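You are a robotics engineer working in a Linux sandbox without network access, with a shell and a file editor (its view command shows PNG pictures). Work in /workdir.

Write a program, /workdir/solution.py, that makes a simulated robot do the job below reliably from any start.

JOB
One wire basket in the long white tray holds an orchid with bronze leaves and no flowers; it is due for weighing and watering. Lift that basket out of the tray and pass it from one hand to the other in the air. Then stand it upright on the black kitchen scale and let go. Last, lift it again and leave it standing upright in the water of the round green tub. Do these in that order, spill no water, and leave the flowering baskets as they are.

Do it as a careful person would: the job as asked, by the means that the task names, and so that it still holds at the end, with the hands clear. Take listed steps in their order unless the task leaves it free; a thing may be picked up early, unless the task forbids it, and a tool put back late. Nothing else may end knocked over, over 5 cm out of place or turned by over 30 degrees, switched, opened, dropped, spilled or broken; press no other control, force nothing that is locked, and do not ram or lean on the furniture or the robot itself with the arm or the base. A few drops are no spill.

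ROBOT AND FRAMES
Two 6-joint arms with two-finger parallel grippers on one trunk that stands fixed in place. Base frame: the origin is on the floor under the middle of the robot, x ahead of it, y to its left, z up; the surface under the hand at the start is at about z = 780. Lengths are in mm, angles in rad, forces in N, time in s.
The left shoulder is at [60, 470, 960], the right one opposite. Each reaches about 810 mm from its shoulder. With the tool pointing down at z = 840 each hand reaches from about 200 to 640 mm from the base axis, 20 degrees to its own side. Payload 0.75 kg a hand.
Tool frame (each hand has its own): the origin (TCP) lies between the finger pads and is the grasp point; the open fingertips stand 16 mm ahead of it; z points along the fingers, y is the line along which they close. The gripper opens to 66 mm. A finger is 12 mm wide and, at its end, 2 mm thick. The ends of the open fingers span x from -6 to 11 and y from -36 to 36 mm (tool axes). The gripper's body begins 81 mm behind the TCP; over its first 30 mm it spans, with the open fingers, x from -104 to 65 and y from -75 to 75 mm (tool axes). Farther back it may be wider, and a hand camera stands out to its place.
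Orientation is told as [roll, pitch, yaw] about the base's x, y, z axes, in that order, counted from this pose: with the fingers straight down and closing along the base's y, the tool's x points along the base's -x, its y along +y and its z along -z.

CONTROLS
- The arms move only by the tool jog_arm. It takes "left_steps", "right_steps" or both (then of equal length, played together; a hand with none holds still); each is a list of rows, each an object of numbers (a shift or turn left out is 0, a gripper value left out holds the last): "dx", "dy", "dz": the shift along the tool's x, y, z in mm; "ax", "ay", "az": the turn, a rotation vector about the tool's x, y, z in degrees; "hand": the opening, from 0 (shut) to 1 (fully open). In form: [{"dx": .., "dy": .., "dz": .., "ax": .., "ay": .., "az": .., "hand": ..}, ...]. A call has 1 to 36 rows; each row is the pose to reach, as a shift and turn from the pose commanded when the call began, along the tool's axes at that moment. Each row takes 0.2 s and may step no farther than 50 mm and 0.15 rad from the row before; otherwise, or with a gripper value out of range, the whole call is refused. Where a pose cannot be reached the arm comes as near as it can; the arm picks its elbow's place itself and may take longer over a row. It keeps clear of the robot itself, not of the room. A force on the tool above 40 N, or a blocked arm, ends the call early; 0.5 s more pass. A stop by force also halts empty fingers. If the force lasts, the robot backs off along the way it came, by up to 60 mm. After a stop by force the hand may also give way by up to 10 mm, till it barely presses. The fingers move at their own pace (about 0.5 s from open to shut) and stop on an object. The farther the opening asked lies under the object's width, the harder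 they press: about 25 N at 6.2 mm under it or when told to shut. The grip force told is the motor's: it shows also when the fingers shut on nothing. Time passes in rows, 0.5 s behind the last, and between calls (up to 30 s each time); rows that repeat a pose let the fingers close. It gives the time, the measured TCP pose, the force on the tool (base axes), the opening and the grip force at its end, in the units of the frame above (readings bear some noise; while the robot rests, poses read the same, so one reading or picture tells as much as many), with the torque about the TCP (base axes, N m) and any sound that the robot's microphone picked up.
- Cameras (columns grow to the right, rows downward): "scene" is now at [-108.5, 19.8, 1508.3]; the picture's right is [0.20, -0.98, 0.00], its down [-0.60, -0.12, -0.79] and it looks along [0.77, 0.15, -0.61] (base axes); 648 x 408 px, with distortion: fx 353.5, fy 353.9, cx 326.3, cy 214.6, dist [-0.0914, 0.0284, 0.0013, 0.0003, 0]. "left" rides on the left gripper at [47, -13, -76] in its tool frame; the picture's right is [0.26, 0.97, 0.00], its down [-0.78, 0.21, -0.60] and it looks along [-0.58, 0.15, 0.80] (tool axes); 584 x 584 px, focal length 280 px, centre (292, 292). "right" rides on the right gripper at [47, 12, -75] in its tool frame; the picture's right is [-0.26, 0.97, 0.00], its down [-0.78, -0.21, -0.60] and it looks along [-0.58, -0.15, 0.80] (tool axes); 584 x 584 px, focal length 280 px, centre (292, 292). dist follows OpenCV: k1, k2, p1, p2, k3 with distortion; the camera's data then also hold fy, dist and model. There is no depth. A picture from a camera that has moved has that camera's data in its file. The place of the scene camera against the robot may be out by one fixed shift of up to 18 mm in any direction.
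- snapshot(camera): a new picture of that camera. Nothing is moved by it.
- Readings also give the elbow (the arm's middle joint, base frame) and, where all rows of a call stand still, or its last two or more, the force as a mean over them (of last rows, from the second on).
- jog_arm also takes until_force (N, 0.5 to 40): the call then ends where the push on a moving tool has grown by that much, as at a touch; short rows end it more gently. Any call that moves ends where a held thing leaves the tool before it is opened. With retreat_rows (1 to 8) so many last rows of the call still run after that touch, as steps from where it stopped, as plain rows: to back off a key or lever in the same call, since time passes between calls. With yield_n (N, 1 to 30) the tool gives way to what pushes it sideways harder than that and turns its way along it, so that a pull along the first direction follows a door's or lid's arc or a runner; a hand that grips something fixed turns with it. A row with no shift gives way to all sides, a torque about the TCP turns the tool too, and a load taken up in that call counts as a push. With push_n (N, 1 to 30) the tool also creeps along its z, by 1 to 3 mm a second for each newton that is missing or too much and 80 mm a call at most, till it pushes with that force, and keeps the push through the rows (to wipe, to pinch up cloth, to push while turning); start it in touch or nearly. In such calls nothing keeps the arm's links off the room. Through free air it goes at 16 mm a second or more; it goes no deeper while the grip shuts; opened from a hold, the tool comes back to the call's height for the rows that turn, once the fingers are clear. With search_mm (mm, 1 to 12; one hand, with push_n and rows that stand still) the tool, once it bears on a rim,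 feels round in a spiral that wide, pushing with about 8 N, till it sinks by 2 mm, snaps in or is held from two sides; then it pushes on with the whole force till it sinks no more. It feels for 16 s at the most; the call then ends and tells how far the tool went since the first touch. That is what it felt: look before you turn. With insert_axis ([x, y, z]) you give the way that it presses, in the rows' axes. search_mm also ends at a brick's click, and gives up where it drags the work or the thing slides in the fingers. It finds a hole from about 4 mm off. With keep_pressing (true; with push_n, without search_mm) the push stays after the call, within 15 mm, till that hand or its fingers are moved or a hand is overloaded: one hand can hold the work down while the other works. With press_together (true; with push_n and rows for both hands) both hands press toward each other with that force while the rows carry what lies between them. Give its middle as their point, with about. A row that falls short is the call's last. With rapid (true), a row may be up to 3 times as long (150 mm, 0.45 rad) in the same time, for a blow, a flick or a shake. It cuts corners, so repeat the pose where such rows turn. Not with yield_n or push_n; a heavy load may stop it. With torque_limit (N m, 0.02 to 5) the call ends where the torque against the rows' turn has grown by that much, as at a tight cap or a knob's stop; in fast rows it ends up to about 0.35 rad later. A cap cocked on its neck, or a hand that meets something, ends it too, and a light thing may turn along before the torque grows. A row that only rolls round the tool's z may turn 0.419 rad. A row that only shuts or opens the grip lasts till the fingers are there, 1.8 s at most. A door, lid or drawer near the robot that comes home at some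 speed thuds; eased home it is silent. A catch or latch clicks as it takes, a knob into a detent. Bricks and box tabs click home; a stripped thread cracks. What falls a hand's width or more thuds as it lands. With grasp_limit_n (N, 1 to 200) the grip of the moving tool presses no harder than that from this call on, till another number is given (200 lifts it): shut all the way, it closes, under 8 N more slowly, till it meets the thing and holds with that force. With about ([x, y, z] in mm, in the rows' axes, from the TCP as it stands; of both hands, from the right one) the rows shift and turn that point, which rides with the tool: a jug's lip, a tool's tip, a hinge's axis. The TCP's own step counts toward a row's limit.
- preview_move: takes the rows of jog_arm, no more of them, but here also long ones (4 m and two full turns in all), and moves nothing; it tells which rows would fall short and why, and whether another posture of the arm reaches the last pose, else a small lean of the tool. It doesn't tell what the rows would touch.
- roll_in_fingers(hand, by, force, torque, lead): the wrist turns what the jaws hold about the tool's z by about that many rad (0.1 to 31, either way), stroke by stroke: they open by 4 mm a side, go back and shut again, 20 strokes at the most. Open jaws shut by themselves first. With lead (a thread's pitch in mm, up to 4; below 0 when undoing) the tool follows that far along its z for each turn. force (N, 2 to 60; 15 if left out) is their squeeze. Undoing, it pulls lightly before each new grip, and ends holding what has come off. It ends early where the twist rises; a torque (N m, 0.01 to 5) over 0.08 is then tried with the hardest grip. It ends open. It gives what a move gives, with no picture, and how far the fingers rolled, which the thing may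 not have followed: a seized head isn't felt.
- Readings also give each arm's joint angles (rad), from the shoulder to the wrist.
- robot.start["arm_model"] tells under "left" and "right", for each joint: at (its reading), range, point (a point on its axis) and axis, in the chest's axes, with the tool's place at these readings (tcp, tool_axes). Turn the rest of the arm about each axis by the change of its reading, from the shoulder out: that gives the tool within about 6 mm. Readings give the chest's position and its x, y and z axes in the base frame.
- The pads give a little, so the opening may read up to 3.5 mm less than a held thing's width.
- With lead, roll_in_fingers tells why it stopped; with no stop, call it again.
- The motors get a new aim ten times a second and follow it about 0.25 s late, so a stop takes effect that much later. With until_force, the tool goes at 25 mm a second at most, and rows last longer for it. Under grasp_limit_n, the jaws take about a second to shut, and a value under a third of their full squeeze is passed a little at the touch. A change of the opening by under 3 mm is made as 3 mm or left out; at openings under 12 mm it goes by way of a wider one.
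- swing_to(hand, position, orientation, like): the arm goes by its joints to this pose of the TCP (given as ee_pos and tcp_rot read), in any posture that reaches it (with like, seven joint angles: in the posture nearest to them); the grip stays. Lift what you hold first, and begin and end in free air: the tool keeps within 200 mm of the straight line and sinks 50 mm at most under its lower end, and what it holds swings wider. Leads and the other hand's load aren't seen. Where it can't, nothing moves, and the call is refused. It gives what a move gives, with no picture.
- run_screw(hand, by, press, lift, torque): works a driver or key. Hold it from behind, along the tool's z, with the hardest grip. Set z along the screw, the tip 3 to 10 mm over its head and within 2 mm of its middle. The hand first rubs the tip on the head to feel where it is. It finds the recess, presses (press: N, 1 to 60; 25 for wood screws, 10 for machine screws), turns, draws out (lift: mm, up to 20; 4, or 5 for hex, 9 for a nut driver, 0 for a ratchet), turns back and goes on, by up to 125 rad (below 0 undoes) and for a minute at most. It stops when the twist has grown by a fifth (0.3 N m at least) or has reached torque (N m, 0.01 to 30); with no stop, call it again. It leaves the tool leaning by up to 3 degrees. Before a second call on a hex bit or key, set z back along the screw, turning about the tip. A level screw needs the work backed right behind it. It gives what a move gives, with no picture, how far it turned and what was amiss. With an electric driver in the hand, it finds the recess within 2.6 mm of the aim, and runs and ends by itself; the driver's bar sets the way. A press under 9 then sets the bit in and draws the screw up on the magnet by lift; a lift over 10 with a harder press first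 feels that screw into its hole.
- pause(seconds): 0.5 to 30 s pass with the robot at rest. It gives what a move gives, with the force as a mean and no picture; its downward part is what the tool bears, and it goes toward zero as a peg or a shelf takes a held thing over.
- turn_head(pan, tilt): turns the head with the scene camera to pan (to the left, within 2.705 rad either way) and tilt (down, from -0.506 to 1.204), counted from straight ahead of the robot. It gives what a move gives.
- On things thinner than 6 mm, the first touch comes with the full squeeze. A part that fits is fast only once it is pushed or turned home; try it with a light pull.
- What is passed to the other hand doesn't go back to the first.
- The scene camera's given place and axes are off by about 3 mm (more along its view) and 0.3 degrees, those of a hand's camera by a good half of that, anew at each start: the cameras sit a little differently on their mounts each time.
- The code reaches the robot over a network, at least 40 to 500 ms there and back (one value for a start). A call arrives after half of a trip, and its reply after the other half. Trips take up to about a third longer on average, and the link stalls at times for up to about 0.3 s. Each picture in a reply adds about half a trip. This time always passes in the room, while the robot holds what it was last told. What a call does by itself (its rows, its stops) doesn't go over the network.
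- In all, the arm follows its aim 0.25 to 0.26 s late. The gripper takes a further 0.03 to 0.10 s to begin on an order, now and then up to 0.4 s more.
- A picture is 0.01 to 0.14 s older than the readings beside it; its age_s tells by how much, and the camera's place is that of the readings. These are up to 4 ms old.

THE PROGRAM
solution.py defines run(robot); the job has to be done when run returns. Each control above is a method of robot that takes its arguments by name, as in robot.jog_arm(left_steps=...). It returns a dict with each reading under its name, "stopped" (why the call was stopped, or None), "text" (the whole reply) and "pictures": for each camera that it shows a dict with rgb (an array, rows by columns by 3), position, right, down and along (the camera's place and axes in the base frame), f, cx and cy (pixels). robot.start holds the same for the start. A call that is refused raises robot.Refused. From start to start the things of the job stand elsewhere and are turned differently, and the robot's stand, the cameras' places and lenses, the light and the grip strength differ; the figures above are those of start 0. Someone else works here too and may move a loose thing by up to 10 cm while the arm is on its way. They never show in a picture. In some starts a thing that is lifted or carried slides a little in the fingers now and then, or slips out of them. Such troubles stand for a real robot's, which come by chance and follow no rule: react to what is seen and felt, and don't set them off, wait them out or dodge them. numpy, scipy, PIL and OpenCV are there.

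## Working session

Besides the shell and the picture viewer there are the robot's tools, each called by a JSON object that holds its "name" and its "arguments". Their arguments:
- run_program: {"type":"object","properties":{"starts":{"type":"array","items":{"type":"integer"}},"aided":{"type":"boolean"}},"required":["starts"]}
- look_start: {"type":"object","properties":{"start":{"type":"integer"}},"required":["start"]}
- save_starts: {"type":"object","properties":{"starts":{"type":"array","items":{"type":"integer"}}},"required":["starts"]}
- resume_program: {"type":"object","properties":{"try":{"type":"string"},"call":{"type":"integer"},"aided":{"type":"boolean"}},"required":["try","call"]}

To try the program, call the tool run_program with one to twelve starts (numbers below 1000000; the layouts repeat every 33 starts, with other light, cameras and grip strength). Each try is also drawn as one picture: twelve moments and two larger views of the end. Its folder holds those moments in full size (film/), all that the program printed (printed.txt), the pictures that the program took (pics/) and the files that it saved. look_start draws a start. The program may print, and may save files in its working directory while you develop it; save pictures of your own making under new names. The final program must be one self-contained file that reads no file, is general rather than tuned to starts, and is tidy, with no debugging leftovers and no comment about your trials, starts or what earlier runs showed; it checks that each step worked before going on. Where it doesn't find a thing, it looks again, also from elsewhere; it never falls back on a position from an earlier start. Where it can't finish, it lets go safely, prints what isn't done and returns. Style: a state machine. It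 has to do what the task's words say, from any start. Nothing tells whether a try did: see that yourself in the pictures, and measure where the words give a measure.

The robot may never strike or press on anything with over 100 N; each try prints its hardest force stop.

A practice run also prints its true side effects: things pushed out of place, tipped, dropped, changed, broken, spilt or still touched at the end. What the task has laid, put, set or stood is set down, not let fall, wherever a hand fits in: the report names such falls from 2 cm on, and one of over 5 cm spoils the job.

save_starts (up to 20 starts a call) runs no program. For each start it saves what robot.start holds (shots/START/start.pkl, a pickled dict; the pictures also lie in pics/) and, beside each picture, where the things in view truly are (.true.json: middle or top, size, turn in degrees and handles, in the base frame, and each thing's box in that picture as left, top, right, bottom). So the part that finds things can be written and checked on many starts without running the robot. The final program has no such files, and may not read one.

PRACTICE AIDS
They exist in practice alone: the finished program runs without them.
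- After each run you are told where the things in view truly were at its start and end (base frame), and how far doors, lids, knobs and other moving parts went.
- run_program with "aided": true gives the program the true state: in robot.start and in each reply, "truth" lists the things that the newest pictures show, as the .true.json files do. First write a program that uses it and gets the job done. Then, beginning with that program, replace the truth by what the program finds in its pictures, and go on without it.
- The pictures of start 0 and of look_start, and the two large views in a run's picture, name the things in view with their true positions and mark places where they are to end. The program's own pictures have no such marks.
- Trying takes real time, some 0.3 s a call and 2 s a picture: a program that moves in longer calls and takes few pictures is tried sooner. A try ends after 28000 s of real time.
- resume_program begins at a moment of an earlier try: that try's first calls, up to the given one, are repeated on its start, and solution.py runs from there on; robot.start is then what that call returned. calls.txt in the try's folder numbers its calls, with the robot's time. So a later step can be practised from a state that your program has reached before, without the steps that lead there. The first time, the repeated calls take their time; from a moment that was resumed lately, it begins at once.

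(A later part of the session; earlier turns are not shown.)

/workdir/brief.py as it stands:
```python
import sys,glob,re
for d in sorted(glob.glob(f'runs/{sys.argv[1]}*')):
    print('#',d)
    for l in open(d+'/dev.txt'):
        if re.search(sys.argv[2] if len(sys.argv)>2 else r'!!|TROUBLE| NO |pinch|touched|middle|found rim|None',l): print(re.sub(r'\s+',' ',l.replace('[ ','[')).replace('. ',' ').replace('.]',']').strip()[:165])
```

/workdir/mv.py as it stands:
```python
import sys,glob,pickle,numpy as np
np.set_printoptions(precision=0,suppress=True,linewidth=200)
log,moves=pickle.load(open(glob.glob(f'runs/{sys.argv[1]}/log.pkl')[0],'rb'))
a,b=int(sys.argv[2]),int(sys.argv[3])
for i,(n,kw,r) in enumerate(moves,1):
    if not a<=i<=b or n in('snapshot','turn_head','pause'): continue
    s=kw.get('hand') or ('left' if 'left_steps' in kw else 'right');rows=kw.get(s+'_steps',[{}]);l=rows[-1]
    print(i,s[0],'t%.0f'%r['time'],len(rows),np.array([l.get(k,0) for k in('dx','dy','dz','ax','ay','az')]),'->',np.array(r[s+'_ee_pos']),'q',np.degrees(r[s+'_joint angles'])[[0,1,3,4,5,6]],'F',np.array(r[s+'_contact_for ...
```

{"name": "run_program", "arguments": {"starts": [8,10,14,15,16,17,18,19], "aided": true}}

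```text
start 8: the program ran to its end; ended at 234 s after 133 calls; force stops 3, the hardest at 40 N; side effects: none; picture: runs/015_start8/film.png
truly, at the start (base frame, mm): bronze wing basket middle [797.0, 372.0, 914.0], turned -140.0 degrees; kitchen scale pan top [378.0, 70.0, 798.0], turned -90.0 degrees; soak tub top [480.0, -150.0, 784.0], turned -90.0 degrees; kitchen scale tare button middle [274.0, 15.0, 799.0], slid to -0.0 (shut 0.0, open 2.0); soaking tub middle [480.0, -150.0, 831.0], turned -90.0 degrees; kitchen scale middle [360.0, 70.0, 789.0], turned -90.0 degrees; long orchid leaf middle [657.0, -244.0, 927.0], turned to -0.0 degrees (shut -60.0, open 70.0); feed meter middle [530.0, 136.0, 788.0], turned -90.0 degrees; long orchid leaf middle [689.0, -211.0, 938.0], turned to 0.0 degrees (shut -60.0, open 70.0); long orchid leaf middle [708.0, -230.0, 945.0], turned to 0.0 degrees (shut -60.0, open 70.0); long orchid leaf middle [747.0, -139.0, 1049.0], turned to -0.0 degrees (shut -60.0, open 70.0); long orchid leaf middle [725.0, -196.0, 938.0], turned to 0.0 degrees (shut -60.0, open 70.0); long orchid leaf middle [726.0, -239.0, 943.0], turned to 0.1 degrees (shut -60.0, open 70.0); long orchid leaf middle [779.0, -150.0, 1000.0], turned to 0.0 degrees (shut -60.0, open 70.0); long orchid leaf middle [783.0, -129.0, 1003.0], turned to 0.0 degrees (shut -60.0, open 70.0); dead leaf middle [669.0, -253.0, 782.0], turned 25.0 degrees
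truly, at the end (base frame, mm): bronze wing basket middle [474.0, -157.0, 913.0], turned -129.0 degrees; kitchen scale pan top [378.0, 70.0, 798.0], turned -90.0 degrees; bronze wing label middle [469.0, -165.0, 927.0], turned to -2.7 degrees (shut -35.0, open 50.0); bronze wing orchid middle [476.0, -153.0, 855.0], turned -128.0 degrees; long orchid leaf middle [657.0, -244.0, 927.0], turned to -0.0 degrees (shut -60.0, open 70.0); soaking tub middle [480.0, -150.0, 831.0], turned -90.0 degrees; long orchid leaf middle [689.0, -211.0, 938.0], turned to 0.0 degrees (shut -60.0, open 70.0); long orchid leaf middle [708.0, -230.0, 945.0], turned to 0.0 degrees (shut -60.0, open 70.0); long orchid leaf middle [747.0, -139.0, 1049.0], turned to -0.0 degrees (shut -60.0, open 70.0); long orchid leaf middle [726.0, -239.0, 943.0], turned to 0.1 degrees (shut -60.0, open 70.0); spiral notebook middle [380.0, -446.0, 787.0], turned -90.0 degrees; long orchid leaf middle [725.0, -196.0, 938.0], turned to 0.0 degrees (shut -60.0, open 70.0); feed meter middle [530.0, 136.0, 788.0], turned -90.0 degrees; kitchen scale middle [360.0, 70.0, 789.0], turned -90.0 degrees; long orchid leaf middle [779.0, -150.0, 1000.0], turned to 0.0 degrees (shut -60.0, open 70.0); long orchid leaf middle [783.0, -129.0, 1003.0], turned to 0.0 degrees (shut -60.0, open 70.0)
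truly, parts that move: kitchen scale tare button slides from 0 (shut) to 2 (open) mm: -0 at the start, -0 to -0 on the way, -0 at the end; long orchid leaf turns from -60 (shut) to 70 (open) degrees: -0 at the start, -0 to -0 on the way, -0 at the end; long orchid leaf turns from -60 (shut) to 70 (open) degrees: 0 at the start, 0 to 0 on the way, 0 at the end; long orchid leaf turns from -60 (shut) to 70 (open) degrees: 0 at the start, 0 to 0 on the way, 0 at the end; long orchid leaf turns from -60 (shut) to 70 (open) degrees: -0 at the start, -0 to -0 on the way, -0 at the end; long orchid leaf turns from -60 (shut) to 70 (open) degrees: 0 at the start, 0 to 0 on the way, 0 at the end; long orchid leaf turns from -60 (shut) to 70 (open) degrees: 0.1 at the start, 0.1 to 0.1 on the way, 0.1 at the end; long orchid leaf turns from -60 (shut) to 70 (open) degrees: 0 at the start, 0 to 0 on the way, 0 at the end
The basket has been passed, weighed and stands in the tub.

start 10: the program ran to its end; ended at 201 s after 137 calls; force stops 0; side effects: none; picture: runs/015_start10/film.png
truly, at the start (base frame, mm): bronze wing basket middle [775.0, 349.0, 914.0], turned 98.0 degrees; kitchen scale pan top [378.0, 70.0, 798.0], turned -90.0 degrees; soak tub top [480.0, -150.0, 784.0], turned -90.0 degrees; kitchen scale tare button middle [274.0, 15.0, 799.0], slid to -0.0 (shut 0.0, open 2.0); soaking tub middle [480.0, -150.0, 831.0], turned -90.0 degrees; kitchen scale middle [360.0, 70.0, 789.0], turned -90.0 degrees; long orchid leaf middle [657.0, -244.0, 927.0], turned to -0.0 degrees (shut -60.0, open 70.0); feed meter middle [530.0, 136.0, 788.0], turned -90.0 degrees; long orchid leaf middle [689.0, -211.0, 938.0], turned to 0.0 degrees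 (shut -60.0, open 70.0); long orchid leaf middle [708.0, -230.0, 945.0], turned to 0.0 degrees (shut -60.0, open 70.0); long orchid leaf middle [747.0, -139.0, 1049.0], turned to -0.0 degrees (shut -60.0, open 70.0); long orchid leaf middle [725.0, -196.0, 938.0], turned to 0.0 degrees (shut -60.0, open 70.0); long orchid leaf middle [726.0, -239.0, 943.0], turned to 0.1 degrees (shut -60.0, open 70.0); spiral notebook middle [380.0, -446.0, 787.0], turned -90.0 degrees; long orchid leaf middle [779.0, -150.0, 1000.0], turned to 0.0 degrees (shut -60.0, open 70.0); long orchid leaf middle [783.0, -129.0, 1003.0], turned to 0.0 degrees (shut -60.0, open 70.0)
truly, at the end (base frame, mm): bronze wing basket middle [475.0, -165.0, 913.0], turned 48.0 degrees; kitchen scale pan top [378.0, 70.0, 798.0], turned -90.0 degrees; bronze wing label middle [481.0, -158.0, 927.0], turned to -3.1 degrees (shut -35.0, open 50.0); long orchid leaf middle [657.0, -244.0, 927.0], turned to -0.0 degrees (shut -60.0, open 70.0); bronze wing orchid middle [477.0, -161.0, 848.0], turned 48.0 degrees; soaking tub middle [480.0, -150.0, 831.0], turned -90.0 degrees; long orchid leaf middle [689.0, -211.0, 938.0], turned to 0.0 degrees (shut -60.0, open 70.0); long orchid leaf middle [708.0, -230.0, 945.0], turned to 0.0 degrees (shut -60.0, open 70.0); long orchid leaf middle [747.0, -139.0, 1049.0], turned to -0.0 degrees (shut -60.0, open 70.0); long orchid leaf middle [726.0, -239.0, 943.0], turned to 0.1 degrees (shut -60.0, open 70.0); long orchid leaf middle [725.0, -196.0, 938.0], turned to 0.0 degrees (shut -60.0, open 70.0); long orchid leaf middle [779.0, -150.0, 1000.0], turned to 0.0 degrees (shut -60.0, open 70.0); spiral notebook middle [380.0, -446.0, 787.0], turned -90.0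 degrees; long orchid leaf middle [783.0, -129.0, 1003.0], turned to 0.0 degrees (shut -60.0, open 70.0); long orchid leaf middle [816.0, -187.0, 1083.0], turned to -0.0 degrees (shut -60.0, open 70.0); feed meter middle [530.0, 136.0, 788.0], turned -90.0 degrees
truly, parts that move: kitchen scale tare button slides from 0 (shut) to 2 (open) mm: -0 at the start, -0 to -0 on the way, -0 at the end; long orchid leaf turns from -60 (shut) to 70 (open) degrees: -0 at the start, -0 to -0 on the way, -0 at the end; long orchid leaf turns from -60 (shut) to 70 (open) degrees: 0 at the start, 0 to 0 on the way, 0 at the end; long orchid leaf turns from -60 (shut) to 70 (open) degrees: 0 at the start, 0 to 0 on the way, 0 at the end; long orchid leaf turns from -60 (shut) to 70 (open) degrees: -0 at the start, -0 to -0 on the way, -0 at the end; long orchid leaf turns from -60 (shut) to 70 (open) degrees: 0 at the start, 0 to 0 on the way, 0 at the end; long orchid leaf turns from -60 (shut) to 70 (open) degrees: 0.1 at the start, 0.1 to 0.1 on the way, 0.1 at the end; long orchid leaf turns from -60 (shut) to 70 (open) degrees: 0 at the start, 0 to 0 on the way, 0 at the end
grasp: the fingers missed the neck
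The basket has been passed, weighed and stands in the tub.

start 14: the program ran to its end; ended at 209 s after 120 calls; force stops 0; side effects: none; picture: runs/015_start14/film.png
truly, at the start (base frame, mm): bronze wing basket middle [768.0, 288.0, 914.0], turned -95.0 degrees; kitchen scale pan top [428.0, 70.0, 798.0], turned -90.0 degrees; soak tub top [530.0, -150.0, 784.0], turned -90.0 degrees; kitchen scale tare button middle [324.0, 15.0, 799.0], slid to -0.0 (shut 0.0, open 2.0); kitchen scale middle [410.0, 70.0, 789.0], turned -90.0 degrees; soaking tub middle [530.0, -150.0, 831.0], turned -90.0 degrees; feed meter middle [580.0, 135.0, 788.0], turned -90.0 degrees; long orchid leaf middle [707.0, -244.0, 927.0], turned to -0.0 degrees (shut -60.0, open 70.0); long orchid leaf middle [739.0, -211.0, 938.0], turned to 0.0 degrees (shut -60.0, open 70.0); long orchid leaf middle [758.0, -230.0, 945.0], turned to 0.0 degrees (shut -60.0, open 70.0)
truly, at the end (base frame, mm): bronze wing basket middle [525.0, -167.0, 913.0], turned -142.0 degrees; kitchen scale pan top [428.0, 70.0, 798.0], turned -90.0 degrees; bronze wing label middle [518.0, -174.0, 927.0], turned to -1.8 degrees (shut -35.0, open 50.0); bronze wing orchid middle [530.0, -163.0, 856.0], turned -141.0 degrees; soaking tub middle [530.0, -150.0, 831.0], turned -90.0 degrees; long orchid leaf middle [707.0, -244.0, 927.0], turned to -0.0 degrees (shut -60.0, open 70.0); long orchid leaf middle [739.0, -211.0, 938.0], turned to 0.0 degrees (shut -60.0, open 70.0); long orchid leaf middle [758.0, -230.0, 945.0], turned to 0.0 degrees (shut -60.0, open 70.0); long orchid leaf middle [797.0, -139.0, 1049.0], turned to -0.0 degrees (shut -60.0, open 70.0); plant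 mister trigger middle [614.0, -546.0, 960.0], turned to -0.0 degrees (shut 0.0, open 20.0); long orchid leaf middle [776.0, -239.0, 943.0], turned to 0.1 degrees (shut -60.0, open 70.0); spiral notebook middle [430.0, -447.0, 787.0], turned -90.0 degrees; long orchid leaf middle [775.0, -196.0, 938.0], turned to 0.0 degrees (shut -60.0, open 70.0); kitchen scale tare button middle [324.0, 15.0, 799.0], slid to -0.0 (shut 0.0, open 2.0); long orchid leaf middle [829.0, -150.0, 1000.0], turned to 0.0 degrees (shut -60.0, open 70.0); long orchid leaf middle [833.0, -129.0, 1003.0], turned to 0.0 degrees (shut -60.0, open 70.0)
truly, parts that move: kitchen scale tare button slides from 0 (shut) to 2 (open) mm: -0 at the start, -0 to -0 on the way, -0 at the end; long orchid leaf turns from -60 (shut) to 70 (open) degrees: -0 at the start, -0 to -0 on the way, -0 at the end; long orchid leaf turns from -60 (shut) to 70 (open) degrees: 0 at the start, 0 to 0 on the way, 0 at the end; long orchid leaf turns from -60 (shut) to 70 (open) degrees: 0 at the start, 0 to 0 on the way, 0 at the end; plant mister trigger turns from 0 (shut) to 20 (open) degrees: -0 at the start, -0 to -0 on the way, -0 at the end; long orchid leaf turns from -60 (shut) to 70 (open) degrees: 0.1 at the start, 0.1 to 0.1 on the way, 0.1 at the end; long orchid leaf turns from -60 (shut) to 70 (open) degrees: 0 at the start, 0 to 0 on the way, 0 at the end; long orchid leaf turns from -60 (shut) to 70 (open) degrees: -0 at the start, -0 to -0 on the way, -0 at the end
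The basket has been passed, weighed and stands in the tub.

start 15: the program ran to its end; ended at 171 s after 114 calls; force stops 0; side effects: none; picture: runs/015_start15/film.png
truly, at the start (base frame, mm): bronze wing basket middle [739.0, 204.0, 914.0], turned -112.0 degrees; kitchen scale pan top [428.0, -30.0, 798.0], turned -90.0 degrees; soak tub top [530.0, -250.0, 784.0], turned -90.0 degrees; kitchen scale tare button middle [324.0, -85.0, 799.0], slid to -0.0 (shut 0.0, open 2.0); kitchen scale middle [410.0, -30.0, 789.0], turned -90.0 degrees; soaking tub middle [530.0, -250.0, 831.0], turned -90.0 degrees; lava stone middle [718.0, 617.0, 829.0], turned -105.0 degrees; lava stone middle [720.0, 590.0, 829.0], turned 85.0 degrees; lava stone middle [715.0, 564.0, 827.0], turned -79.0 degrees
truly, at the end (base frame, mm): bronze wing basket middle [510.0, -268.0, 913.0], turned -130.0 degrees; kitchen scale pan top [428.0, -30.0, 798.0], turned -90.0 degrees; bronze wing label middle [507.0, -279.0, 928.0], turned to 1.4 degrees (shut -35.0, open 50.0); bronze wing orchid middle [513.0, -261.0, 856.0], turned -130.0 degrees; soaking tub middle [530.0, -250.0, 831.0], turned -90.0 degrees; long orchid leaf middle [707.0, -344.0, 927.0], turned to -0.0 degrees (shut -60.0, open 70.0); long orchid leaf middle [739.0, -311.0, 938.0], turned to 0.0 degrees (shut -60.0, open 70.0); long orchid leaf middle [758.0, -330.0, 945.0], turned to 0.0 degrees (shut -60.0, open 70.0); plant mister trigger middle [615.0, -646.0, 960.0], turned to -0.0 degrees (shut 0.0, open 20.0); long orchid leaf middle [797.0, -239.0, 1049.0], turned to -0.0 degrees (shut -60.0, open 70.0); long orchid leaf middle [776.0, -339.0, 943.0], turned to 0.1 degrees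 (shut -60.0, open 70.0); spiral notebook middle [430.0, -546.0, 787.0], turned -90.0 degrees; long orchid leaf middle [775.0, -296.0, 938.0], turned to 0.0 degrees (shut -60.0, open 70.0); long orchid leaf middle [829.0, -250.0, 1000.0], turned to 0.0 degrees (shut -60.0, open 70.0); kitchen scale tare button middle [324.0, -85.0, 799.0], slid to -0.0 (shut 0.0, open 2.0); long orchid leaf middle [833.0, -229.0, 1003.0], turned to 0.0 degrees (shut -60.0, open 70.0)
truly, parts that move: kitchen scale tare button slides from 0 (shut) to 2 (open) mm: -0 at the start, -0 to -0 on the way, -0 at the end; long orchid leaf turns from -60 (shut) to 70 (open) degrees: -0 at the start, -0 to -0 on the way, -0 at the end; long orchid leaf turns from -60 (shut) to 70 (open) degrees: 0 at the start, 0 to 0 on the way, 0 at the end; long orchid leaf turns from -60 (shut) to 70 (open) degrees: 0 at the start, 0 to 0 on the way, 0 at the end; long orchid leaf turns from -60 (shut) to 70 (open) degrees: -0 at the start, -0 to -0 on the way, -0 at the end; long orchid leaf turns from -60 (shut) to 70 (open) degrees: 0.1 at the start, 0.1 to 0.1 on the way, 0.1 at the end; long orchid leaf turns from -60 (shut) to 70 (open) degrees: 0 at the start, 0 to 0 on the way, 0 at the end; long orchid leaf turns from -60 (shut) to 70 (open) degrees: 0 at the start, 0 to 0 on the way, 0 at the end
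The basket has been passed, weighed and stands in the tub.

start 16: the program ran to its end; ended at 182 s after 119 calls; force stops 0; side effects: none; picture: runs/015_start16/film.png
truly, at the start (base frame, mm): bronze wing basket middle [724.0, 293.0, 914.0], turned 169.0 degrees; kitchen scale pan top [378.0, 70.0, 798.0], turned -90.0 degrees; soak tub top [480.0, -150.0, 784.0], turned -90.0 degrees; soaking tub middle [480.0, -150.0, 831.0], turned -90.0 degrees; kitchen scale tare button middle [274.0, 15.0, 799.0], slid to -0.0 (shut 0.0, open 2.0); kitchen scale middle [360.0, 70.0, 789.0], turned -90.0 degrees; long orchid leaf middle [657.0, -244.0, 927.0], turned to -0.0 degrees (shut -60.0, open 70.0); long orchid leaf middle [689.0, -211.0, 938.0], turned to 0.0 degrees (shut -60.0, open 70.0); feed meter middle [530.0, 135.0, 788.0], turned -90.0 degrees; long orchid leaf middle [708.0, -230.0, 945.0], turned to 0.0 degrees (shut -60.0, open 70.0); long orchid leaf middle [725.0, -196.0, 938.0], turned to 0.0 degrees (shut -60.0, open 70.0); long orchid leaf middle [747.0, -139.0, 1049.0], turned to -0.0 degrees (shut -60.0, open 70.0); spiral notebook middle [380.0, -447.0, 787.0], turned -90.0 degrees; long orchid leaf middle [726.0, -239.0, 943.0], turned to 0.1 degrees (shut -60.0, open 70.0); dead leaf middle [669.0, -253.0, 782.0], turned 25.0 degrees; long orchid leaf middle [779.0, -150.0, 1000.0], turned to 0.0 degrees (shut -60.0, open 70.0)
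truly, at the end (base frame, mm): bronze wing basket middle [482.0, -166.0, 913.0], turned 50.0 degrees; kitchen scale pan top [378.0, 70.0, 798.0], turned -90.0 degrees; soak tub top [480.0, -150.0, 784.0], turned -90.0 degrees; bronze wing label middle [487.0, -158.0, 927.0], turned to -2.1 degrees (shut -35.0, open 50.0); long orchid leaf middle [657.0, -244.0, 927.0], turned to -0.0 degrees (shut -60.0, open 70.0); bronze wing orchid middle [484.0, -162.0, 848.0], turned 52.0 degrees; soaking tub middle [480.0, -150.0, 831.0], turned -90.0 degrees; long orchid leaf middle [689.0, -211.0, 938.0], turned to 0.0 degrees (shut -60.0, open 70.0); long orchid leaf middle [708.0, -230.0, 945.0], turned to 0.0 degrees (shut -60.0, open 70.0); plant mister trigger middle [564.0, -546.0, 960.0], turned to -0.0 degrees (shut 0.0, open 20.0); long orchid leaf middle [747.0, -139.0, 1049.0], turned to -0.0 degrees (shut -60.0, open 70.0); long orchid leaf middle [726.0, -239.0, 943.0], turned to 0.1 degrees (shut -60.0, open 70.0); long orchid leaf middle [725.0, -196.0, 938.0], turned to 0.0 degrees (shut -60.0, open 70.0); spiral notebook middle [380.0, -447.0, 787.0], turned -90.0 degrees; long orchid leaf middle [779.0, -150.0, 1000.0], turned to 0.0 degrees (shut -60.0, open 70.0); long orchid leaf middle [816.0, -187.0, 1083.0], turned to -0.0 degrees (shut -60.0, open 70.0)
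truly, parts that move: kitchen scale tare button slides from 0 (shut) to 2 (open) mm: -0 at the start, -0 to -0 on the way, -0 at the end; long orchid leaf turns from -60 (shut) to 70 (open) degrees: -0 at the start, -0 to -0 on the way, -0 at the end; long orchid leaf turns from -60 (shut) to 70 (open) degrees: 0 at the start, 0 to 0 on the way, 0 at the end; long orchid leaf turns from -60 (shut) to 70 (open) degrees: 0 at the start, 0 to 0 on the way, 0 at the end; long orchid leaf turns from -60 (shut) to 70 (open) degrees: 0 at the start, 0 to 0 on the way, 0 at the end; long orchid leaf turns from -60 (shut) to 70 (open) degrees: -0 at the start, -0 to -0 on the way, -0 at the end; long orchid leaf turns from -60 (shut) to 70 (open) degrees: 0.1 at the start, 0.1 to 0.1 on the way, 0.1 at the end; long orchid leaf turns from -60 (shut) to 70 (open) degrees: 0 at the start, 0 to 0 on the way, 0 at the end
The basket has been passed, weighed and stands in the tub.

start 17: the program ran to its end; ended at 174 s after 120 calls; force stops 0; side effects: none; picture: runs/015_start17/film.png
truly, at the start (base frame, mm): bronze wing basket middle [737.0, 246.0, 914.0], turned -149.0 degrees; kitchen scale pan top [428.0, 20.0, 798.0], turned -90.0 degrees; soak tub top [530.0, -200.0, 784.0], turned -90.0 degrees; kitchen scale tare button middle [324.0, -35.0, 799.0], slid to -0.0 (shut 0.0, open 2.0); kitchen scale middle [410.0, 20.0, 789.0], turned -90.0 degrees; soaking tub middle [530.0, -200.0, 831.0], turned -90.0 degrees; feed meter key middle [580.0, 24.0, 797.0], slid to -0.0 (shut 0.0, open 2.0); feed meter middle [580.0, 85.0, 788.0], turned -90.0 degrees; long orchid leaf middle [707.0, -294.0, 927.0], turned to -0.0 degrees (shut -60.0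, open 70.0); long orchid leaf middle [739.0, -261.0, 938.0], turned to 0.0 degrees (shut -60.0, open 70.0)
truly, at the end (base frame, mm): bronze wing basket middle [537.0, -205.0, 913.0], turned -143.0 degrees; kitchen scale pan top [428.0, 20.0, 798.0], turned -90.0 degrees; soak tub top [530.0, -200.0, 784.0], turned -90.0 degrees; bronze wing label middle [530.0, -213.0, 927.0], turned to -1.4 degrees (shut -35.0, open 50.0); soaking tub middle [530.0, -200.0, 831.0], turned -90.0 degrees; long orchid leaf middle [707.0, -294.0, 927.0], turned to -0.0 degrees (shut -60.0, open 70.0); bronze wing orchid middle [535.0, -206.0, 850.0], turned -141.0 degrees; long orchid leaf middle [739.0, -261.0, 938.0], turned to 0.0 degrees (shut -60.0, open 70.0); long orchid leaf middle [758.0, -280.0, 945.0], turned to 0.0 degrees (shut -60.0, open 70.0); long orchid leaf middle [797.0, -189.0, 1049.0], turned to -0.0 degrees (shut -60.0, open 70.0); long orchid leaf middle [776.0, -289.0, 943.0], turned to 0.1 degrees (shut -60.0, open 70.0); long orchid leaf middle [775.0, -246.0, 938.0], turned to 0.0 degrees (shut -60.0, open 70.0); plant mister trigger middle [614.0, -596.0, 960.0], turned to -0.0 degrees (shut 0.0, open 20.0); spiral notebook middle [430.0, -497.0, 787.0], turned -90.0 degrees; long orchid leaf middle [829.0, -200.0, 1000.0], turned to 0.0 degrees (shut -60.0, open 70.0); kitchen scale tare button middle [324.0, -35.0, 799.0], slid to -0.0 (shut 0.0, open 2.0)
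truly, parts that move: kitchen scale tare button slides from 0 (shut) to 2 (open) mm: -0 at the start, -0 to -0 on the way, -0 at the end; feed meter key slides from 0 (shut) to 2 (open) mm: -0 at the start, -0 to -0 on the way, -0 at the end; long orchid leaf turns from -60 (shut) to 70 (open) degrees: -0 at the start, -0 to -0 on the way, -0 at the end; long orchid leaf turns from -60 (shut) to 70 (open) degrees: 0 at the start, 0 to 0 on the way, 0 at the end; long orchid leaf turns from -60 (shut) to 70 (open) degrees: 0 at the start, 0 to 0 on the way, 0 at the end; long orchid leaf turns from -60 (shut) to 70 (open) degrees: -0 at the start, -0 to -0 on the way, -0 at the end; long orchid leaf turns from -60 (shut) to 70 (open) degrees: 0.1 at the start, 0.1 to 0.1 on the way, 0.1 at the end; long orchid leaf turns from -60 (shut) to 70 (open) degrees: 0 at the start, 0 to 0 on the way, 0 at the end
The basket has been passed, weighed and stands in the tub.

start 18: the program ran to its end; ended at 214 s after 123 calls; force stops 0; side effects: none; picture: runs/015_start18/film.png
truly, at the start (base frame, mm): bronze wing basket middle [802.0, 364.0, 914.0], turned -174.0 degrees; kitchen scale pan top [378.0, 70.0, 798.0], turned -90.0 degrees; soak tub top [480.0, -150.0, 784.0], turned -90.0 degrees; kitchen scale tare button middle [274.0, 15.0, 799.0], slid to -0.0 (shut 0.0, open 2.0); kitchen scale middle [360.0, 70.0, 789.0], turned -90.0 degrees; soaking tub middle [480.0, -150.0, 831.0], turned -90.0 degrees; feed meter key middle [530.0, 74.0, 797.0], slid to -0.0 (shut 0.0, open 2.0); feed meter middle [530.0, 135.0, 788.0], turned -90.0 degrees; long orchid leaf middle [657.0, -244.0, 927.0], turned to -0.0 degrees (shut -60.0,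 open 70.0)
truly, at the end (base frame, mm): bronze wing basket middle [478.0, -157.0, 913.0], turned 50.0 degrees; kitchen scale pan top [378.0, 70.0, 798.0], turned -90.0 degrees; soak tub top [480.0, -150.0, 784.0], turned -90.0 degrees; bronze wing label middle [483.0, -149.0, 927.0], turned to -2.1 degrees (shut -35.0, open 50.0); long orchid leaf middle [657.0, -244.0, 927.0], turned to -0.0 degrees (shut -60.0, open 70.0); soaking tub middle [480.0, -150.0, 831.0], turned -90.0 degrees; bronze wing orchid middle [480.0, -153.0, 848.0], turned 50.0 degrees; long orchid leaf middle [689.0, -211.0, 938.0], turned to 0.0 degrees (shut -60.0, open 70.0); long orchid leaf middle [708.0, -230.0, 945.0], turned to 0.0 degrees (shut -60.0, open 70.0); long orchid leaf middle [747.0, -139.0, 1049.0], turned to -0.0 degrees (shut -60.0, open 70.0); long orchid leaf middle [726.0, -239.0, 943.0], turned to 0.1 degrees (shut -60.0, open 70.0); long orchid leaf middle [725.0, -196.0, 938.0], turned to 0.0 degrees (shut -60.0, open 70.0); plant mister trigger middle [564.0, -546.0, 960.0], turned to -0.0 degrees (shut 0.0, open 20.0); spiral notebook middle [380.0, -447.0, 787.0], turned -90.0 degrees; long orchid leaf middle [779.0, -150.0, 1000.0], turned to 0.0 degrees (shut -60.0, open 70.0); long orchid leaf middle [783.0, -129.0, 1003.0], turned to 0.0 degrees (shut -60.0, open 70.0)
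truly, parts that move: kitchen scale tare button slides from 0 (shut) to 2 (open) mm: -0 at the start, -0 to -0 on the way, -0 at the end; feed meter key slides from 0 (shut) to 2 (open) mm: -0 at the start, -0 to -0 on the way, -0 at the end; long orchid leaf turns from -60 (shut) to 70 (open) degrees: -0 at the start, -0 to -0 on the way, -0 at the end; long orchid leaf turns from -60 (shut) to 70 (open) degrees: -0 at the start, -0 to -0 on the way, -0 at the end; long orchid leaf turns from -60 (shut) to 70 (open) degrees: 0 at the start, 0 to 0 on the way, 0 at the end; long orchid leaf turns from -60 (shut) to 70 (open) degrees: 0 at the start, 0 to 0 on the way, 0 at the end; plant mister trigger turns from 0 (shut) to 20 (open) degrees: -0 at the start, -0 to -0 on the way, -0 at the end; long orchid leaf turns from -60 (shut) to 70 (open) degrees: 0.1 at the start, 0.1 to 0.1 on the way, 0.1 at the end
The basket has been passed, weighed and stands in the tub.

start 19: the program ran to its end; ended at 68 s after 40 calls; force stops 16, the hardest at 40 N; side effects: basket bronze is still touched; picture: runs/015_start19/film.png
truly, at the start (base frame, mm): bronze wing basket middle [768.0, 283.0, 914.0], turned -50.0 degrees; kitchen scale pan top [428.0, -30.0, 798.0], turned -90.0 degrees; soak tub top [530.0, -250.0, 784.0], turned -90.0 degrees; kitchen scale tare button middle [324.0, -85.0, 799.0], slid to -0.0 (shut 0.0, open 2.0); kitchen scale middle [410.0, -30.0, 789.0], turned -90.0 degrees; soaking tub middle [530.0, -250.0, 831.0], turned -90.0 degrees; feed meter key middle [580.0, -26.0, 797.0], slid to -0.0 (shut 0.0, open 2.0); feed meter middle [580.0, 35.0, 788.0], turned -90.0 degrees; lava stone middle [718.0, 617.0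, 829.0], turned -105.0 degrees
truly, at the end (base frame, mm): bronze wing basket middle [651.0, 196.0, 983.0], turned -94.0 degrees; kitchen scale pan top [428.0, -30.0, 798.0], turned -90.0 degrees; soak tub top [530.0, -250.0, 784.0], turned -90.0 degrees; bronze wing label middle [654.0, 186.0, 996.0], turned to -0.5 degrees (shut -35.0, open 50.0); bronze wing orchid middle [644.0, 193.0, 918.0], turned -94.0 degrees; feed meter middle [580.0, 35.0, 788.0], turned -90.0 degrees; soaking tub middle [530.0, -250.0, 831.0], turned -90.0 degrees; long orchid leaf middle [707.0, -344.0, 927.0], turned to -0.0 degrees (shut -60.0, open 70.0); long orchid leaf middle [739.0, -311.0, 938.0], turned to 0.0 degrees (shut -60.0, open 70.0); long orchid leaf middle [758.0, -330.0, 945.0], turned to 0.0 degrees (shut -60.0, open 70.0); long orchid leaf middle [797.0, -239.0, 1049.0], turned to -0.0 degrees (shut -60.0, open 70.0); plant tray middle [836.0, 406.0, 808.0], turned -90.0 degrees; long orchid leaf middle [775.0, -296.0, 938.0], turned to 0.0 degrees (shut -60.0, open 70.0); long orchid leaf middle [776.0, -339.0, 943.0], turned to 0.1 degrees (shut -60.0, open 70.0); kitchen scale tare button middle [324.0, -85.0, 799.0], slid to -0.0 (shut 0.0, open 2.0); kitchen scale middle [410.0, -30.0, 789.0], turned -90.0 degrees
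truly, parts that move: kitchen scale tare button slides from 0 (shut) to 2 (open) mm: -0 at the start, -0 to -0 on the way, -0 at the end; feed meter key slides from 0 (shut) to 2 (open) mm: -0 at the start, -0 to -0 on the way, -0 at the end; long orchid leaf turns from -60 (shut) to 70 (open) degrees: -0 at the start, -0 to -0 on the way, -0 at the end; long orchid leaf turns from -60 (shut) to 70 (open) degrees: 0 at the start, 0 to 0 on the way, 0 at the end; long orchid leaf turns from -60 (shut) to 70 (open) degrees: 0 at the start, 0 to 0 on the way, 0 at the end; long orchid leaf turns from -60 (shut) to 70 (open) degrees: -0 at the start, -0 to -0 on the way, -0 at the end; long orchid leaf turns from -60 (shut) to 70 (open) degrees: 0 at the start, 0 to 0 on the way, 0 at the end; long orchid leaf turns from -60 (shut) to 70 (open) degrees: 0.1 at the start, 0.1 to 0.1 on the way, 0.1 at the end
fold: the arm does not fold
fold: the arm does not fold
lift: the left hand cannot reach [ 656.  159. 1092.]
lift: the left hand cannot reach [ 665.  158. 1092.]
lift: the left hand cannot reach [ 665.  158. 1092.]
lift: the left hand cannot reach [ 665.  158. 1092.]
lift: the left hand cannot reach [ 665.  158. 1092.]
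lift: the left hand cannot reach [ 665.  158. 1092.]
letting go: the left hand cannot reach [ 665.  158. 1033.]
Not done: pass it to the other hand; stand it on the scale; stand it in the tub.
```

```bash
cd /workdir && python3 mv.py 015_start19 8 42; echo; python3 mv.py 015_start8 17 36; python3 brief.py 015 '!!|TROUBLE| NO |pinch|None' | grep -v 'passed its limit'
```

```text
8 l t13 13 [120.  -1. 187.   0. -12.  -0.] -> [ 645.  319. 1002.] q [ 14.  31. 107.   0. -58.  -0.] F [-12.   4.   7.] gap 66.1  
10 l t18 8 [32. -9. 44. 23.  0. -4.] -> [692. 295. 977.] q [  6.  44.  86. -38. -58.  28.] F [-16.   0.   6.] gap 66.1  
12 l t21 5 [11.  4. 52. -0.  0. -0.] -> [735. 268. 978.] q [  9.  51.  70. -39. -50.  33.] F [-20.   3.   5.] gap 66.1  
14 l t25 5 [ 6.  2. 47.  0.  0. -0.] -> [776. 240. 979.] q [ 11.  61.  50. -43. -41.  41.] F [-26.   7.   6.] gap 66.1  
16 l t29 3 [-3.  7.  0. -0.  0.  0.] -> [779. 243. 980.] q [ 11.  62.  49. -45. -40.  42.] F [-18.   4.   4.] gap 66.1  
17 l t30 3 [-18.  -6.   3.   1.  -2.   0.] -> [778. 241. 981.] q [ 11.  62.  49. -45. -41.  42.] F [ 2. -1. -2.] gap 66.1  
19 l t34 3 [0 0 0 0 0 0] -> [778. 241. 983.] q [ 11.  62.  49. -44. -41.  39.] F [19. -2.  0.] gap 22.8  
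20 l t38 18 [-111.    9.   37.   -0.   -0.    2.] -> [ 800.  234. 1058.] q [ 11.  64.  28. -70. -29.  71.] F [ 22.  -6. -16.] gap 20.3  
21 l t40 7 [-37.   0.   4.  -0.  -0.   0.] -> [ 802.  234. 1075.] q [ 11.  65.  21. -83. -27.  86.] F [ 12.  -3. -21.] gap 20.3  
22 l t41 23 [ -14. -171.  -97.   59.   -0.   -7.] -> [ 799.  230. 1070.] q [ 11.  65.  22. -83. -29.  84.] F [-4.  0.  1.] gap 20.3 stopped in row 3 (left hand): the force on the t 
23 l t43 24 [ -86. -175.  -99.   58.   -5.   -1.] -> [ 792.  221. 1069.] q [ 11.  65.  22. -83. -32.  84.] F [ 3.  1. -0.] gap 20.3 stopped in row 5 (left hand): the force on the t 
24 l t44 23 [ -85. -169.  -89.   55.   -5.   -0.] -> [ 785.  213. 1068.] q [ 11.  66.  21. -85. -35.  87.] F [-12.   3.   2.] gap 20.3 stopped in row 5 (left hand): the force on the t 
25 l t46 22 [ -83. -164.  -81.   52.   -5.    0.] -> [ 780.  210. 1062.] q [ 11.  65.  23. -82. -37.  85.] F [-14.   4.  -1.] gap 20.3 stopped in row 4 (left hand): the force on the t 
26 l t47 22 [ -81. -160.  -75.   50.   -4.    0.] -> [ 776.  207. 1062.] q [ 11.  65.  25. -81. -38.  82.] F [ 5. -1. -2.] gap 20.3 stopped in row 4 (left hand): the force on the t 
27 l t48 21 [ -83. -156.  -70.   49.   -5.    0.] -> [ 770.  202. 1059.] q [ 11.  65.  25. -81. -40.  82.] F [-4.  3. -0.] gap 20.3 stopped in row 4 (left hand): the force on the t 
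28 l t50 21 [ -83. -152.  -65.   47.   -5.    1.] -> [ 765.  198. 1060.] q [ 11.  65.  25. -81. -42.  82.] F [3. 0. 0.] gap 20.3 stopped in row 5 (left hand): the force on the t 
29 l t51 20 [ -82. -147.  -60.   45.   -5.    1.] -> [ 754.  189. 1066.] q [ 11.  65.  23. -82. -46.  84.] F [-5.  1.  0.] gap 20.3 stopped in row 5 (left hand): the force on the t 
30 l t53 18 [ -84. -137.  -49.   41.   -5.    1.] -> [ 747.  185. 1074.] q [ 11.  66.  20. -83. -48.  86.] F [ 6. -0. -1.] gap 20.3 stopped in row 5 (left hand): the force on the t 
31 l t54 18 [ -85. -131.  -43.   38.   -5.    1.] -> [ 742.  182. 1066.] q [ 11.  66.  22. -83. -50.  85.] F [-17.   4.  -2.] gap 20.3 stopped in row 4 (left hand): the force on the t 
32 l t56 17 [ -82. -126.  -39.   36.   -4.    2.] -> [ 732.  177. 1071.] q [ 11.  66.  21. -83. -53.  87.] F [-5.  1. -2.] gap 20.3 stopped in row 5 (left hand): the force on the t 
33 l t57 16 [ -81. -119.  -32.   34.   -4.    2.] -> [ 720.  172. 1074.] q [ 11.  67.  19. -83. -57.  88.] F [-6.  2. -2.] gap 20.3 stopped in row 5 (left hand): the force on the t 
34 l t59 14 [ -81. -108.  -24.   30.   -4.    2.] -> [ 710.  168. 1078.] q [ 11.  67.  17. -83. -60.  89.] F [-6.  1.  0.] gap 20.3 stopped in row 5 (left hand): the force on the t 
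35 l t60 13 [-80. -99. -19.  27.  -4.   2.] -> [ 694.  164. 1078.] q [ 11.  67.  18. -83. -65.  89.] F [ 3.  0. -2.] gap 20.3 stopped in row 6 (left hand): the force on the t 
36 l t62 11 [-77. -84. -10.  22.  -3.   3.] -> [ 658.  159. 1078.] q [ 11.  67.  18. -82. -76.  91.] F [-7.  3. -5.] gap 20.3 stopped in row 7 (left hand): the force on the t 
37 l t64 13 [-144.  -34.   13.    1.   -2.    6.] -> [ 658.  159. 1081.] q [ 11.  67.  18. -82. -75.  91.] F [11. -2. -2.] gap 20.3 stopped in row 5 (left hand): the force on the t 
38 l t65 4 [ 1. -2. -1.  1. -1.  1.] -> [ 656.  159. 1076.] q [ 11.  66.  20. -81. -76.  89.] F [-13.   2.  -5.] gap 20.3  
39 l t67 4 [-17.   0.   3.  -0.   0.  -0.] -> [ 652.  160. 1106.] q [ 11.  66.  15. -82. -76.  93.] F [-12.   3.   0.] gap 20.3  
40 l t68 4 [16.  3. -2. -1.  1. -1.] -> [ 665.  158. 1043.] q [ 11.  71.  17. -82. -75.  92.] F [ 13.  -4. -16.] gap 20.3  

17 l t34 3 [-9.  6.  0. -0. -1.  1.] -> [810. 394. 999.] q [ -0.  59.  51. -42. -38.  40.] F [-7.  0. -6.] gap 66.1  
18 l t35 3 [-5. -1.  1.  0. -0.  0.] -> [ 812.  394. 1009.] q [ -1.  59.  49. -43. -37.  41.] F [-6. -0. -4.] gap 66.1  
19 l t36 3 [ 5. -4. -1.  0.  0. -0.] -> [ 811.  394. 1007.] q [ -0.  59.  50. -41. -38.  39.] F [25. -0. -4.] gap 66.1  
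20 l t38 3 [ 5. -1. -1.  0.  1. -0.] -> [ 810.  392. 1002.] q [ -0.  59.  50. -43. -37.  40.] F [16. -0. -6.] gap 66.1  
22 l t41 3 [0 0 0 0 0 0] -> [ 810.  392. 1000.] q [ -0.  58.  50. -43. -37.  40.] F [16.  0.  0.] gap 20.4  
23 l t45 15 [-89.   6.  30.  -0.  -0.   0.] -> [ 828.  391. 1074.] q [ -0.  59.  34. -65. -27.  67.] F [-8.  1. -8.] gap 20.4  
24 l t47 4 [-15.   0.   2.  -0.   0.   0.] -> [ 829.  391. 1081.] q [ -0.  59.  32. -70. -26.  72.] F [ -1.   2. -11.] gap 20.4  
25 l t48 3 [-8.  0.  1. -0.  0.  0.] -> [ 829.  391. 1091.] q [ -0.  59.  30. -73. -26.  75.] F [  2.   1. -10.] gap 20.4  
26 l t52 24 [ -12. -175. -104.   61.    1.   -8.] -> [ 737.  295. 1094.] q [ -0.  59.  29. -83. -64.  88.] F [-20.   0.  -4.] gap 20.4 stopped in row 16 (left hand): the force on the  
27 l t54 11 [-51. -87. -14.  23.  -2.   2.] -> [ 720.  288. 1101.] q [ -0.  59.  28. -84. -69.  89.] F [13.  1.  1.] gap 20.4 stopped in row 5 (left hand): the force on the t 
28 l t56 10 [-51. -70.  -8.  18.  -2.   2.] -> [ 701.  282. 1106.] q [ -0.  59.  28. -84. -74.  90.] F [14.  0.  0.] gap 20.4 stopped in row 6 (left hand): the force on the t 
29 l t59 12 [-118.  -30.    4.    0.   -1.    4.] -> [ 675.  283. 1198.] q [ -0.  50.  27. -86. -73.  97.] F [20.  1. -5.] gap 20.4  
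30 l t63 14 [105.   2. -11.   0.   0.  -2.] -> [ 679.  282. 1121.] q [ -0.  50.  43. -81. -75.  81.] F [9. 0. 2.] gap 20.4  
31 l t66 11 [-96. -21.   5.   0.  -1.   3.] -> [ 660.  283. 1187.] q [ -0.  43.  43. -83. -74.  88.] F [17.  0. -6.] gap 20.4  
32 l t68 10 [ 87.  -3. -10.  -0.   0.  -3.] -> [ 658.  282. 1130.] q [ -0.  43.  54. -80. -76.  76.] F [ 5. -0.  2.] gap 20.4  
33 l t72 11 [-96. -22.   5.  -0.  -0.   3.] -> [ 636.  283. 1199.] q [ -0.  36.  54. -82. -75.  83.] F [27.  1. -1.] gap 20.4  
34 l t75 11 [ 85.  -7. -12.  -0.   0.  -2.] -> [ 631.  282. 1139.] q [ -0.  36.  65. -79. -77.  72.] F [ 4. -1.  2.] gap 20.4  
36 l t78 7 [-12. -56.  31.  -4.  -1.   2.] -> [ 590.  239. 1129.] q [  5.  26.  84. -73. -70.  62.] F [22.  0. -6.] gap 20.4  
# runs/015_start10
TROUBLE the fingers missed the neck
pinch [31.3 -2.4 3.9] now [34 -3 3.9] gap 2.0
# runs/015_start14
pinch [32.6 5.9 3.6] now [33.6 4.8 3.6] gap 2.1
# runs/015_start15
pinch [31.1 2.8 1.7] now [32.2 2 1.7] gap 2.0
# runs/015_start16
pinch [33.5 -4.1 2.4] now [34.4 -3 2.4] gap 1.5
# runs/015_start17
pinch [30.8 3.7 6.6] now [31.8 3 6.6] gap 2.1
# runs/015_start18
pinch [31.2 -1.5 4.7] now [32.5 -0.4 4.7] gap 2.1
# runs/015_start19
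TROUBLE the arm does not fold
TROUBLE the arm does not fold
TROUBLE the left hand cannot reach [656 159 1092]
TROUBLE the left hand cannot reach [665 158 1092]
TROUBLE the left hand cannot reach [665 158 1092]
TROUBLE the left hand cannot reach [665 158 1092]
TROUBLE the left hand cannot reach [665 158 1092]
TROUBLE the left hand cannot reach [665 158 1092]
# runs/015_start8
pinch [33.9 2.9 2 ] now [35.3 2 2 ] gap 2.0
```

```bash
cd /workdir && cat fmodel.py tq.py; sed -n '/== grasp/,/== lift/p' runs/015_start10/dev.txt | sed 's/  */ /g'| cut -c1-200
```

```text
from arm import *
import pickle
from scipy.optimize import least_squares
np.set_printoptions(precision=2,suppress=True,linewidth=170)
class B: pass
def arms(s):
    b=B();b.now=pickle.load(open(f'shots/{s}/start.pkl','rb'));return b,{k:Arm(b,k) for k in('left','right')}
data=[]
for run,s in (('006_start18',18),('008_start18',18)):
    log,moves=pickle.load(open(f'runs/{run}/log.pkl','rb'));b,A=arms(s)
    for n,kw,o in moves:
        b.now.update(o)
        for k,a in A.items():
            if n=='swing_to' and kw['hand']==k: a.aim=(np.array(kw['position']),Rotation.from_euler('xyz',kw['orientation']).as_matrix()@TOOL_DOWN)
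            elif k+'_steps' in kw:
                r=kw[k+'_steps'][-1];g=lambda *n:np.array([r.get(x,0) for x in n])
                a.aim=(a.aim[0]+a.aim[1]@g('dx','dy','dz'),a.aim[1]@turn(np.radians(g('ax','ay','az'))))
            else: continue
            if o['stopped']: a.aim=a.pose();continue
            q=a.joints();data.append((a,q,a.inverse(*a.aim,q)-q,np.r_[o[k+'_contact_force'],o[k+'_wrist_torque']]))
for run,s in (('005_start0',0),):
    log,moves=pickle.load(open(f'runs/{run}/log.pkl','rb'));b,A=arms(s)
    for k,cmd,o in moves:
        b.now.update(o);a=A[k];q=a.joints();qc=a.inverse(*cmd,q)
        if qc is not None and not o['stopped']: data.append((a,q,qc-q,np.r_[o[k+'_contact_force'],o[k+'_wrist_torque']]))
print(len(data))
J6=[0,1,3,4,5,6]
def pred(x,a,q,d):
    p,R,J=a.forward(q);J=J[:,J6].copy();J[:3]/=1000;J[3:]/=200
    tau=x[:6]*d[J6]
    tau[1:3]+=x[6:8]*J[2,1:3]
    Wt=np.r_[1,1,1,[x[9]]*3];Js=J*Wt[:,None]
    return -Wt*np.linalg.solve(Js@Js.T+x[8]**2*np.eye(6),Js@tau)
res=lambda x:np.concatenate([(pred(x,a,q,d)-w)*[1,1,1,10,10,10] for a,q,d,w in data])
r=least_squares(res,[150,150,150,20,20,20,0,0,.03,.3],loss='soft_l1',f_scale=2);print(r.x,np.std(res(r.x).reshape(-1,6),0))
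for a,q,d,w in data[:40:2]: print(np.degrees(q)[[1,3]],np.degrees(d)[[1,3,5]],w[:3],pred(r.x,a,q,d)[:3])
import sys,glob,pickle,numpy as np
from arm import *
np.set_printoptions(precision=1,suppress=True,linewidth=200)
log,moves=pickle.load(open(glob.glob(f'runs/{sys.argv[1]}/log.pkl')[0],'rb'))
class B: now=log[0]['r']
arms={s:Arm(B,s) for s in('left','right')}
a,b=int(sys.argv[2]),int(sys.argv[3]);last={}
for i,(n,kw,r) in enumerate(moves,1):
    if n in('snapshot','turn_head','pause'): continue
    s=kw.get('hand') or ('left' if 'left_steps' in kw else 'right');A=arms[s];q=np.array(r[s+'_joint angles']);dq=q-last.get(s,q);last[s]=q
    if not a<=i<=b: continue
    p,R,J=A.forward(q);tau=J[:3].T@np.array(r[s+'_contact_force'])/1000+J[3:].T@np.array(r[s+'_wrist_torque'])/HAND_LENGTH
    load=J[2]*-3.5/1000
    print(i,s[0],'q',np.degrees(q)[[0,1,3,4,5,6]].round(),'dq',np.degrees(dq)[[1,3]],'tau',tau[[0,1,3,4,5,6]],'load',load[[1,3]],'|F| %.0f'%np.linalg.norm(r[s+'_contact_force']),'gap',r[s+'_finger_gap'],'STOP' if r['stopped'] else '')
== grasp t=13 call 9 gaps 66.0 66.0 N 0.2 0.1
 [4] L ok 0.85 7 [ 769.4 345.1 1017.8] d8 tool [ 4.1 4.9 92.5] yaw 143 up [-2.3 -0. ] head 7 gap 66.0 TRUE [ 777. 358. 1007.] yaw 143 tilt 0 foot 784
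 [5] L ok 0.86 41 [ 769.6 346.9 1015.2] d3 tool [-3.5 2.4 33.8] yaw 143 up [-2.6 -0.3] head 7 gap 66.0 TRUE [ 777. 358. 1007.] yaw 143 tilt 0 foot 784
 [6] L ok 0.72 30 [ 770.7 348.9 1014.7] d2 tool [-11.9 0.3 -11. ] yaw 144 up [-2.9 -0.4] head 7 gap 66.0 TRUE [ 777. 358. 1007.] yaw 143 tilt 0 foot 784
 TROUBLE the fingers missed the neck 
== recover t=32 call 19 gaps 65.5 66.0 N 0.0 0.1
== approach t=34 call 21 gaps 65.5 66.0 N 0.1 0.1
 [7] L ok 0.85 3 [ 764.9 339.7 1016.8] d10 tool [ 8. 0.4 153.6] yaw 142 up [-1.4 0.6] head -11 gap 65.5 TRUE [ 778. 358. 1007.] yaw 143 tilt 0 foot 784
== grasp t=36 call 23 gaps 65.5 66.0 N 0.0 0.1
 [8] L ok 0.83 6 [ 769.5 345.8 1017.5] d8 tool [ 6.1 4.2 93.4] yaw 143 up [-2.3 0. ] head 7 gap 65.5 TRUE [ 778. 358. 1007.] yaw 143 tilt 0 foot 784
 [9] L ok 0.86 8 [ 770.7 347.7 1015.6] d3 tool [-3.8 1.4 33. ] yaw 143 up [-2.7 -0.4] head 7 gap 65.5 TRUE [ 778. 358. 1007.] yaw 143 tilt 0 foot 784
 [10] L ok 0.70 28 [ 771.2 349.4 1014.7] d2 tool [-13.2 1.6 -11.1] yaw 144 up [-2.9 -0.6] head 6 gap 65.5 TRUE [ 778. 358. 1007.] yaw 143 tilt 0 foot 784
== lift t=50 call 30 gaps 20.2 66.0 N 6.2 0.0
== grasp t=139 call 87 gaps 66.0 66.0 N 0.0 0.1
 [23] R ok 0.86 42 [ 403.1 80.6 1016.8] d13 tool [10.8 12.5 91.5] yaw 93 up [-3.2 5.4] head 42 gap 66.0 TRUE [ 401. 75. 1021.] yaw 93 tilt 0 foot 798
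 [24] R ok 0.86 38 [ 401.2 80.4 1017.3] d2 tool [-4.4 2.6 28.9] yaw 92 up [-3.7 5.1] head 42 gap 66.0 TRUE [ 401. 75. 1021.] yaw 93 tilt 0 foot 798
 [25] R ok 0.62 24 [ 401.8 81.6 1019.6] d3 tool [-16.7 1. -9.5] yaw 92 up [-4.4 4.8] head 42 gap 66.0 TRUE [ 401. 75. 1021.] yaw 93 tilt 0 foot 798
 [26] R ok 0.60 21 [ 402.2 81.5 1020.2] d1 tool [-13.4 -0.5 -11.5] yaw 93 up [-4.4 4.5] head 42 gap 66.0 TRUE [ 401. 75. 1021.] yaw 93 tilt 0 foot 798
== lift t=155 call 99 gaps 66.0 27.4 N 0.0 24.4
```

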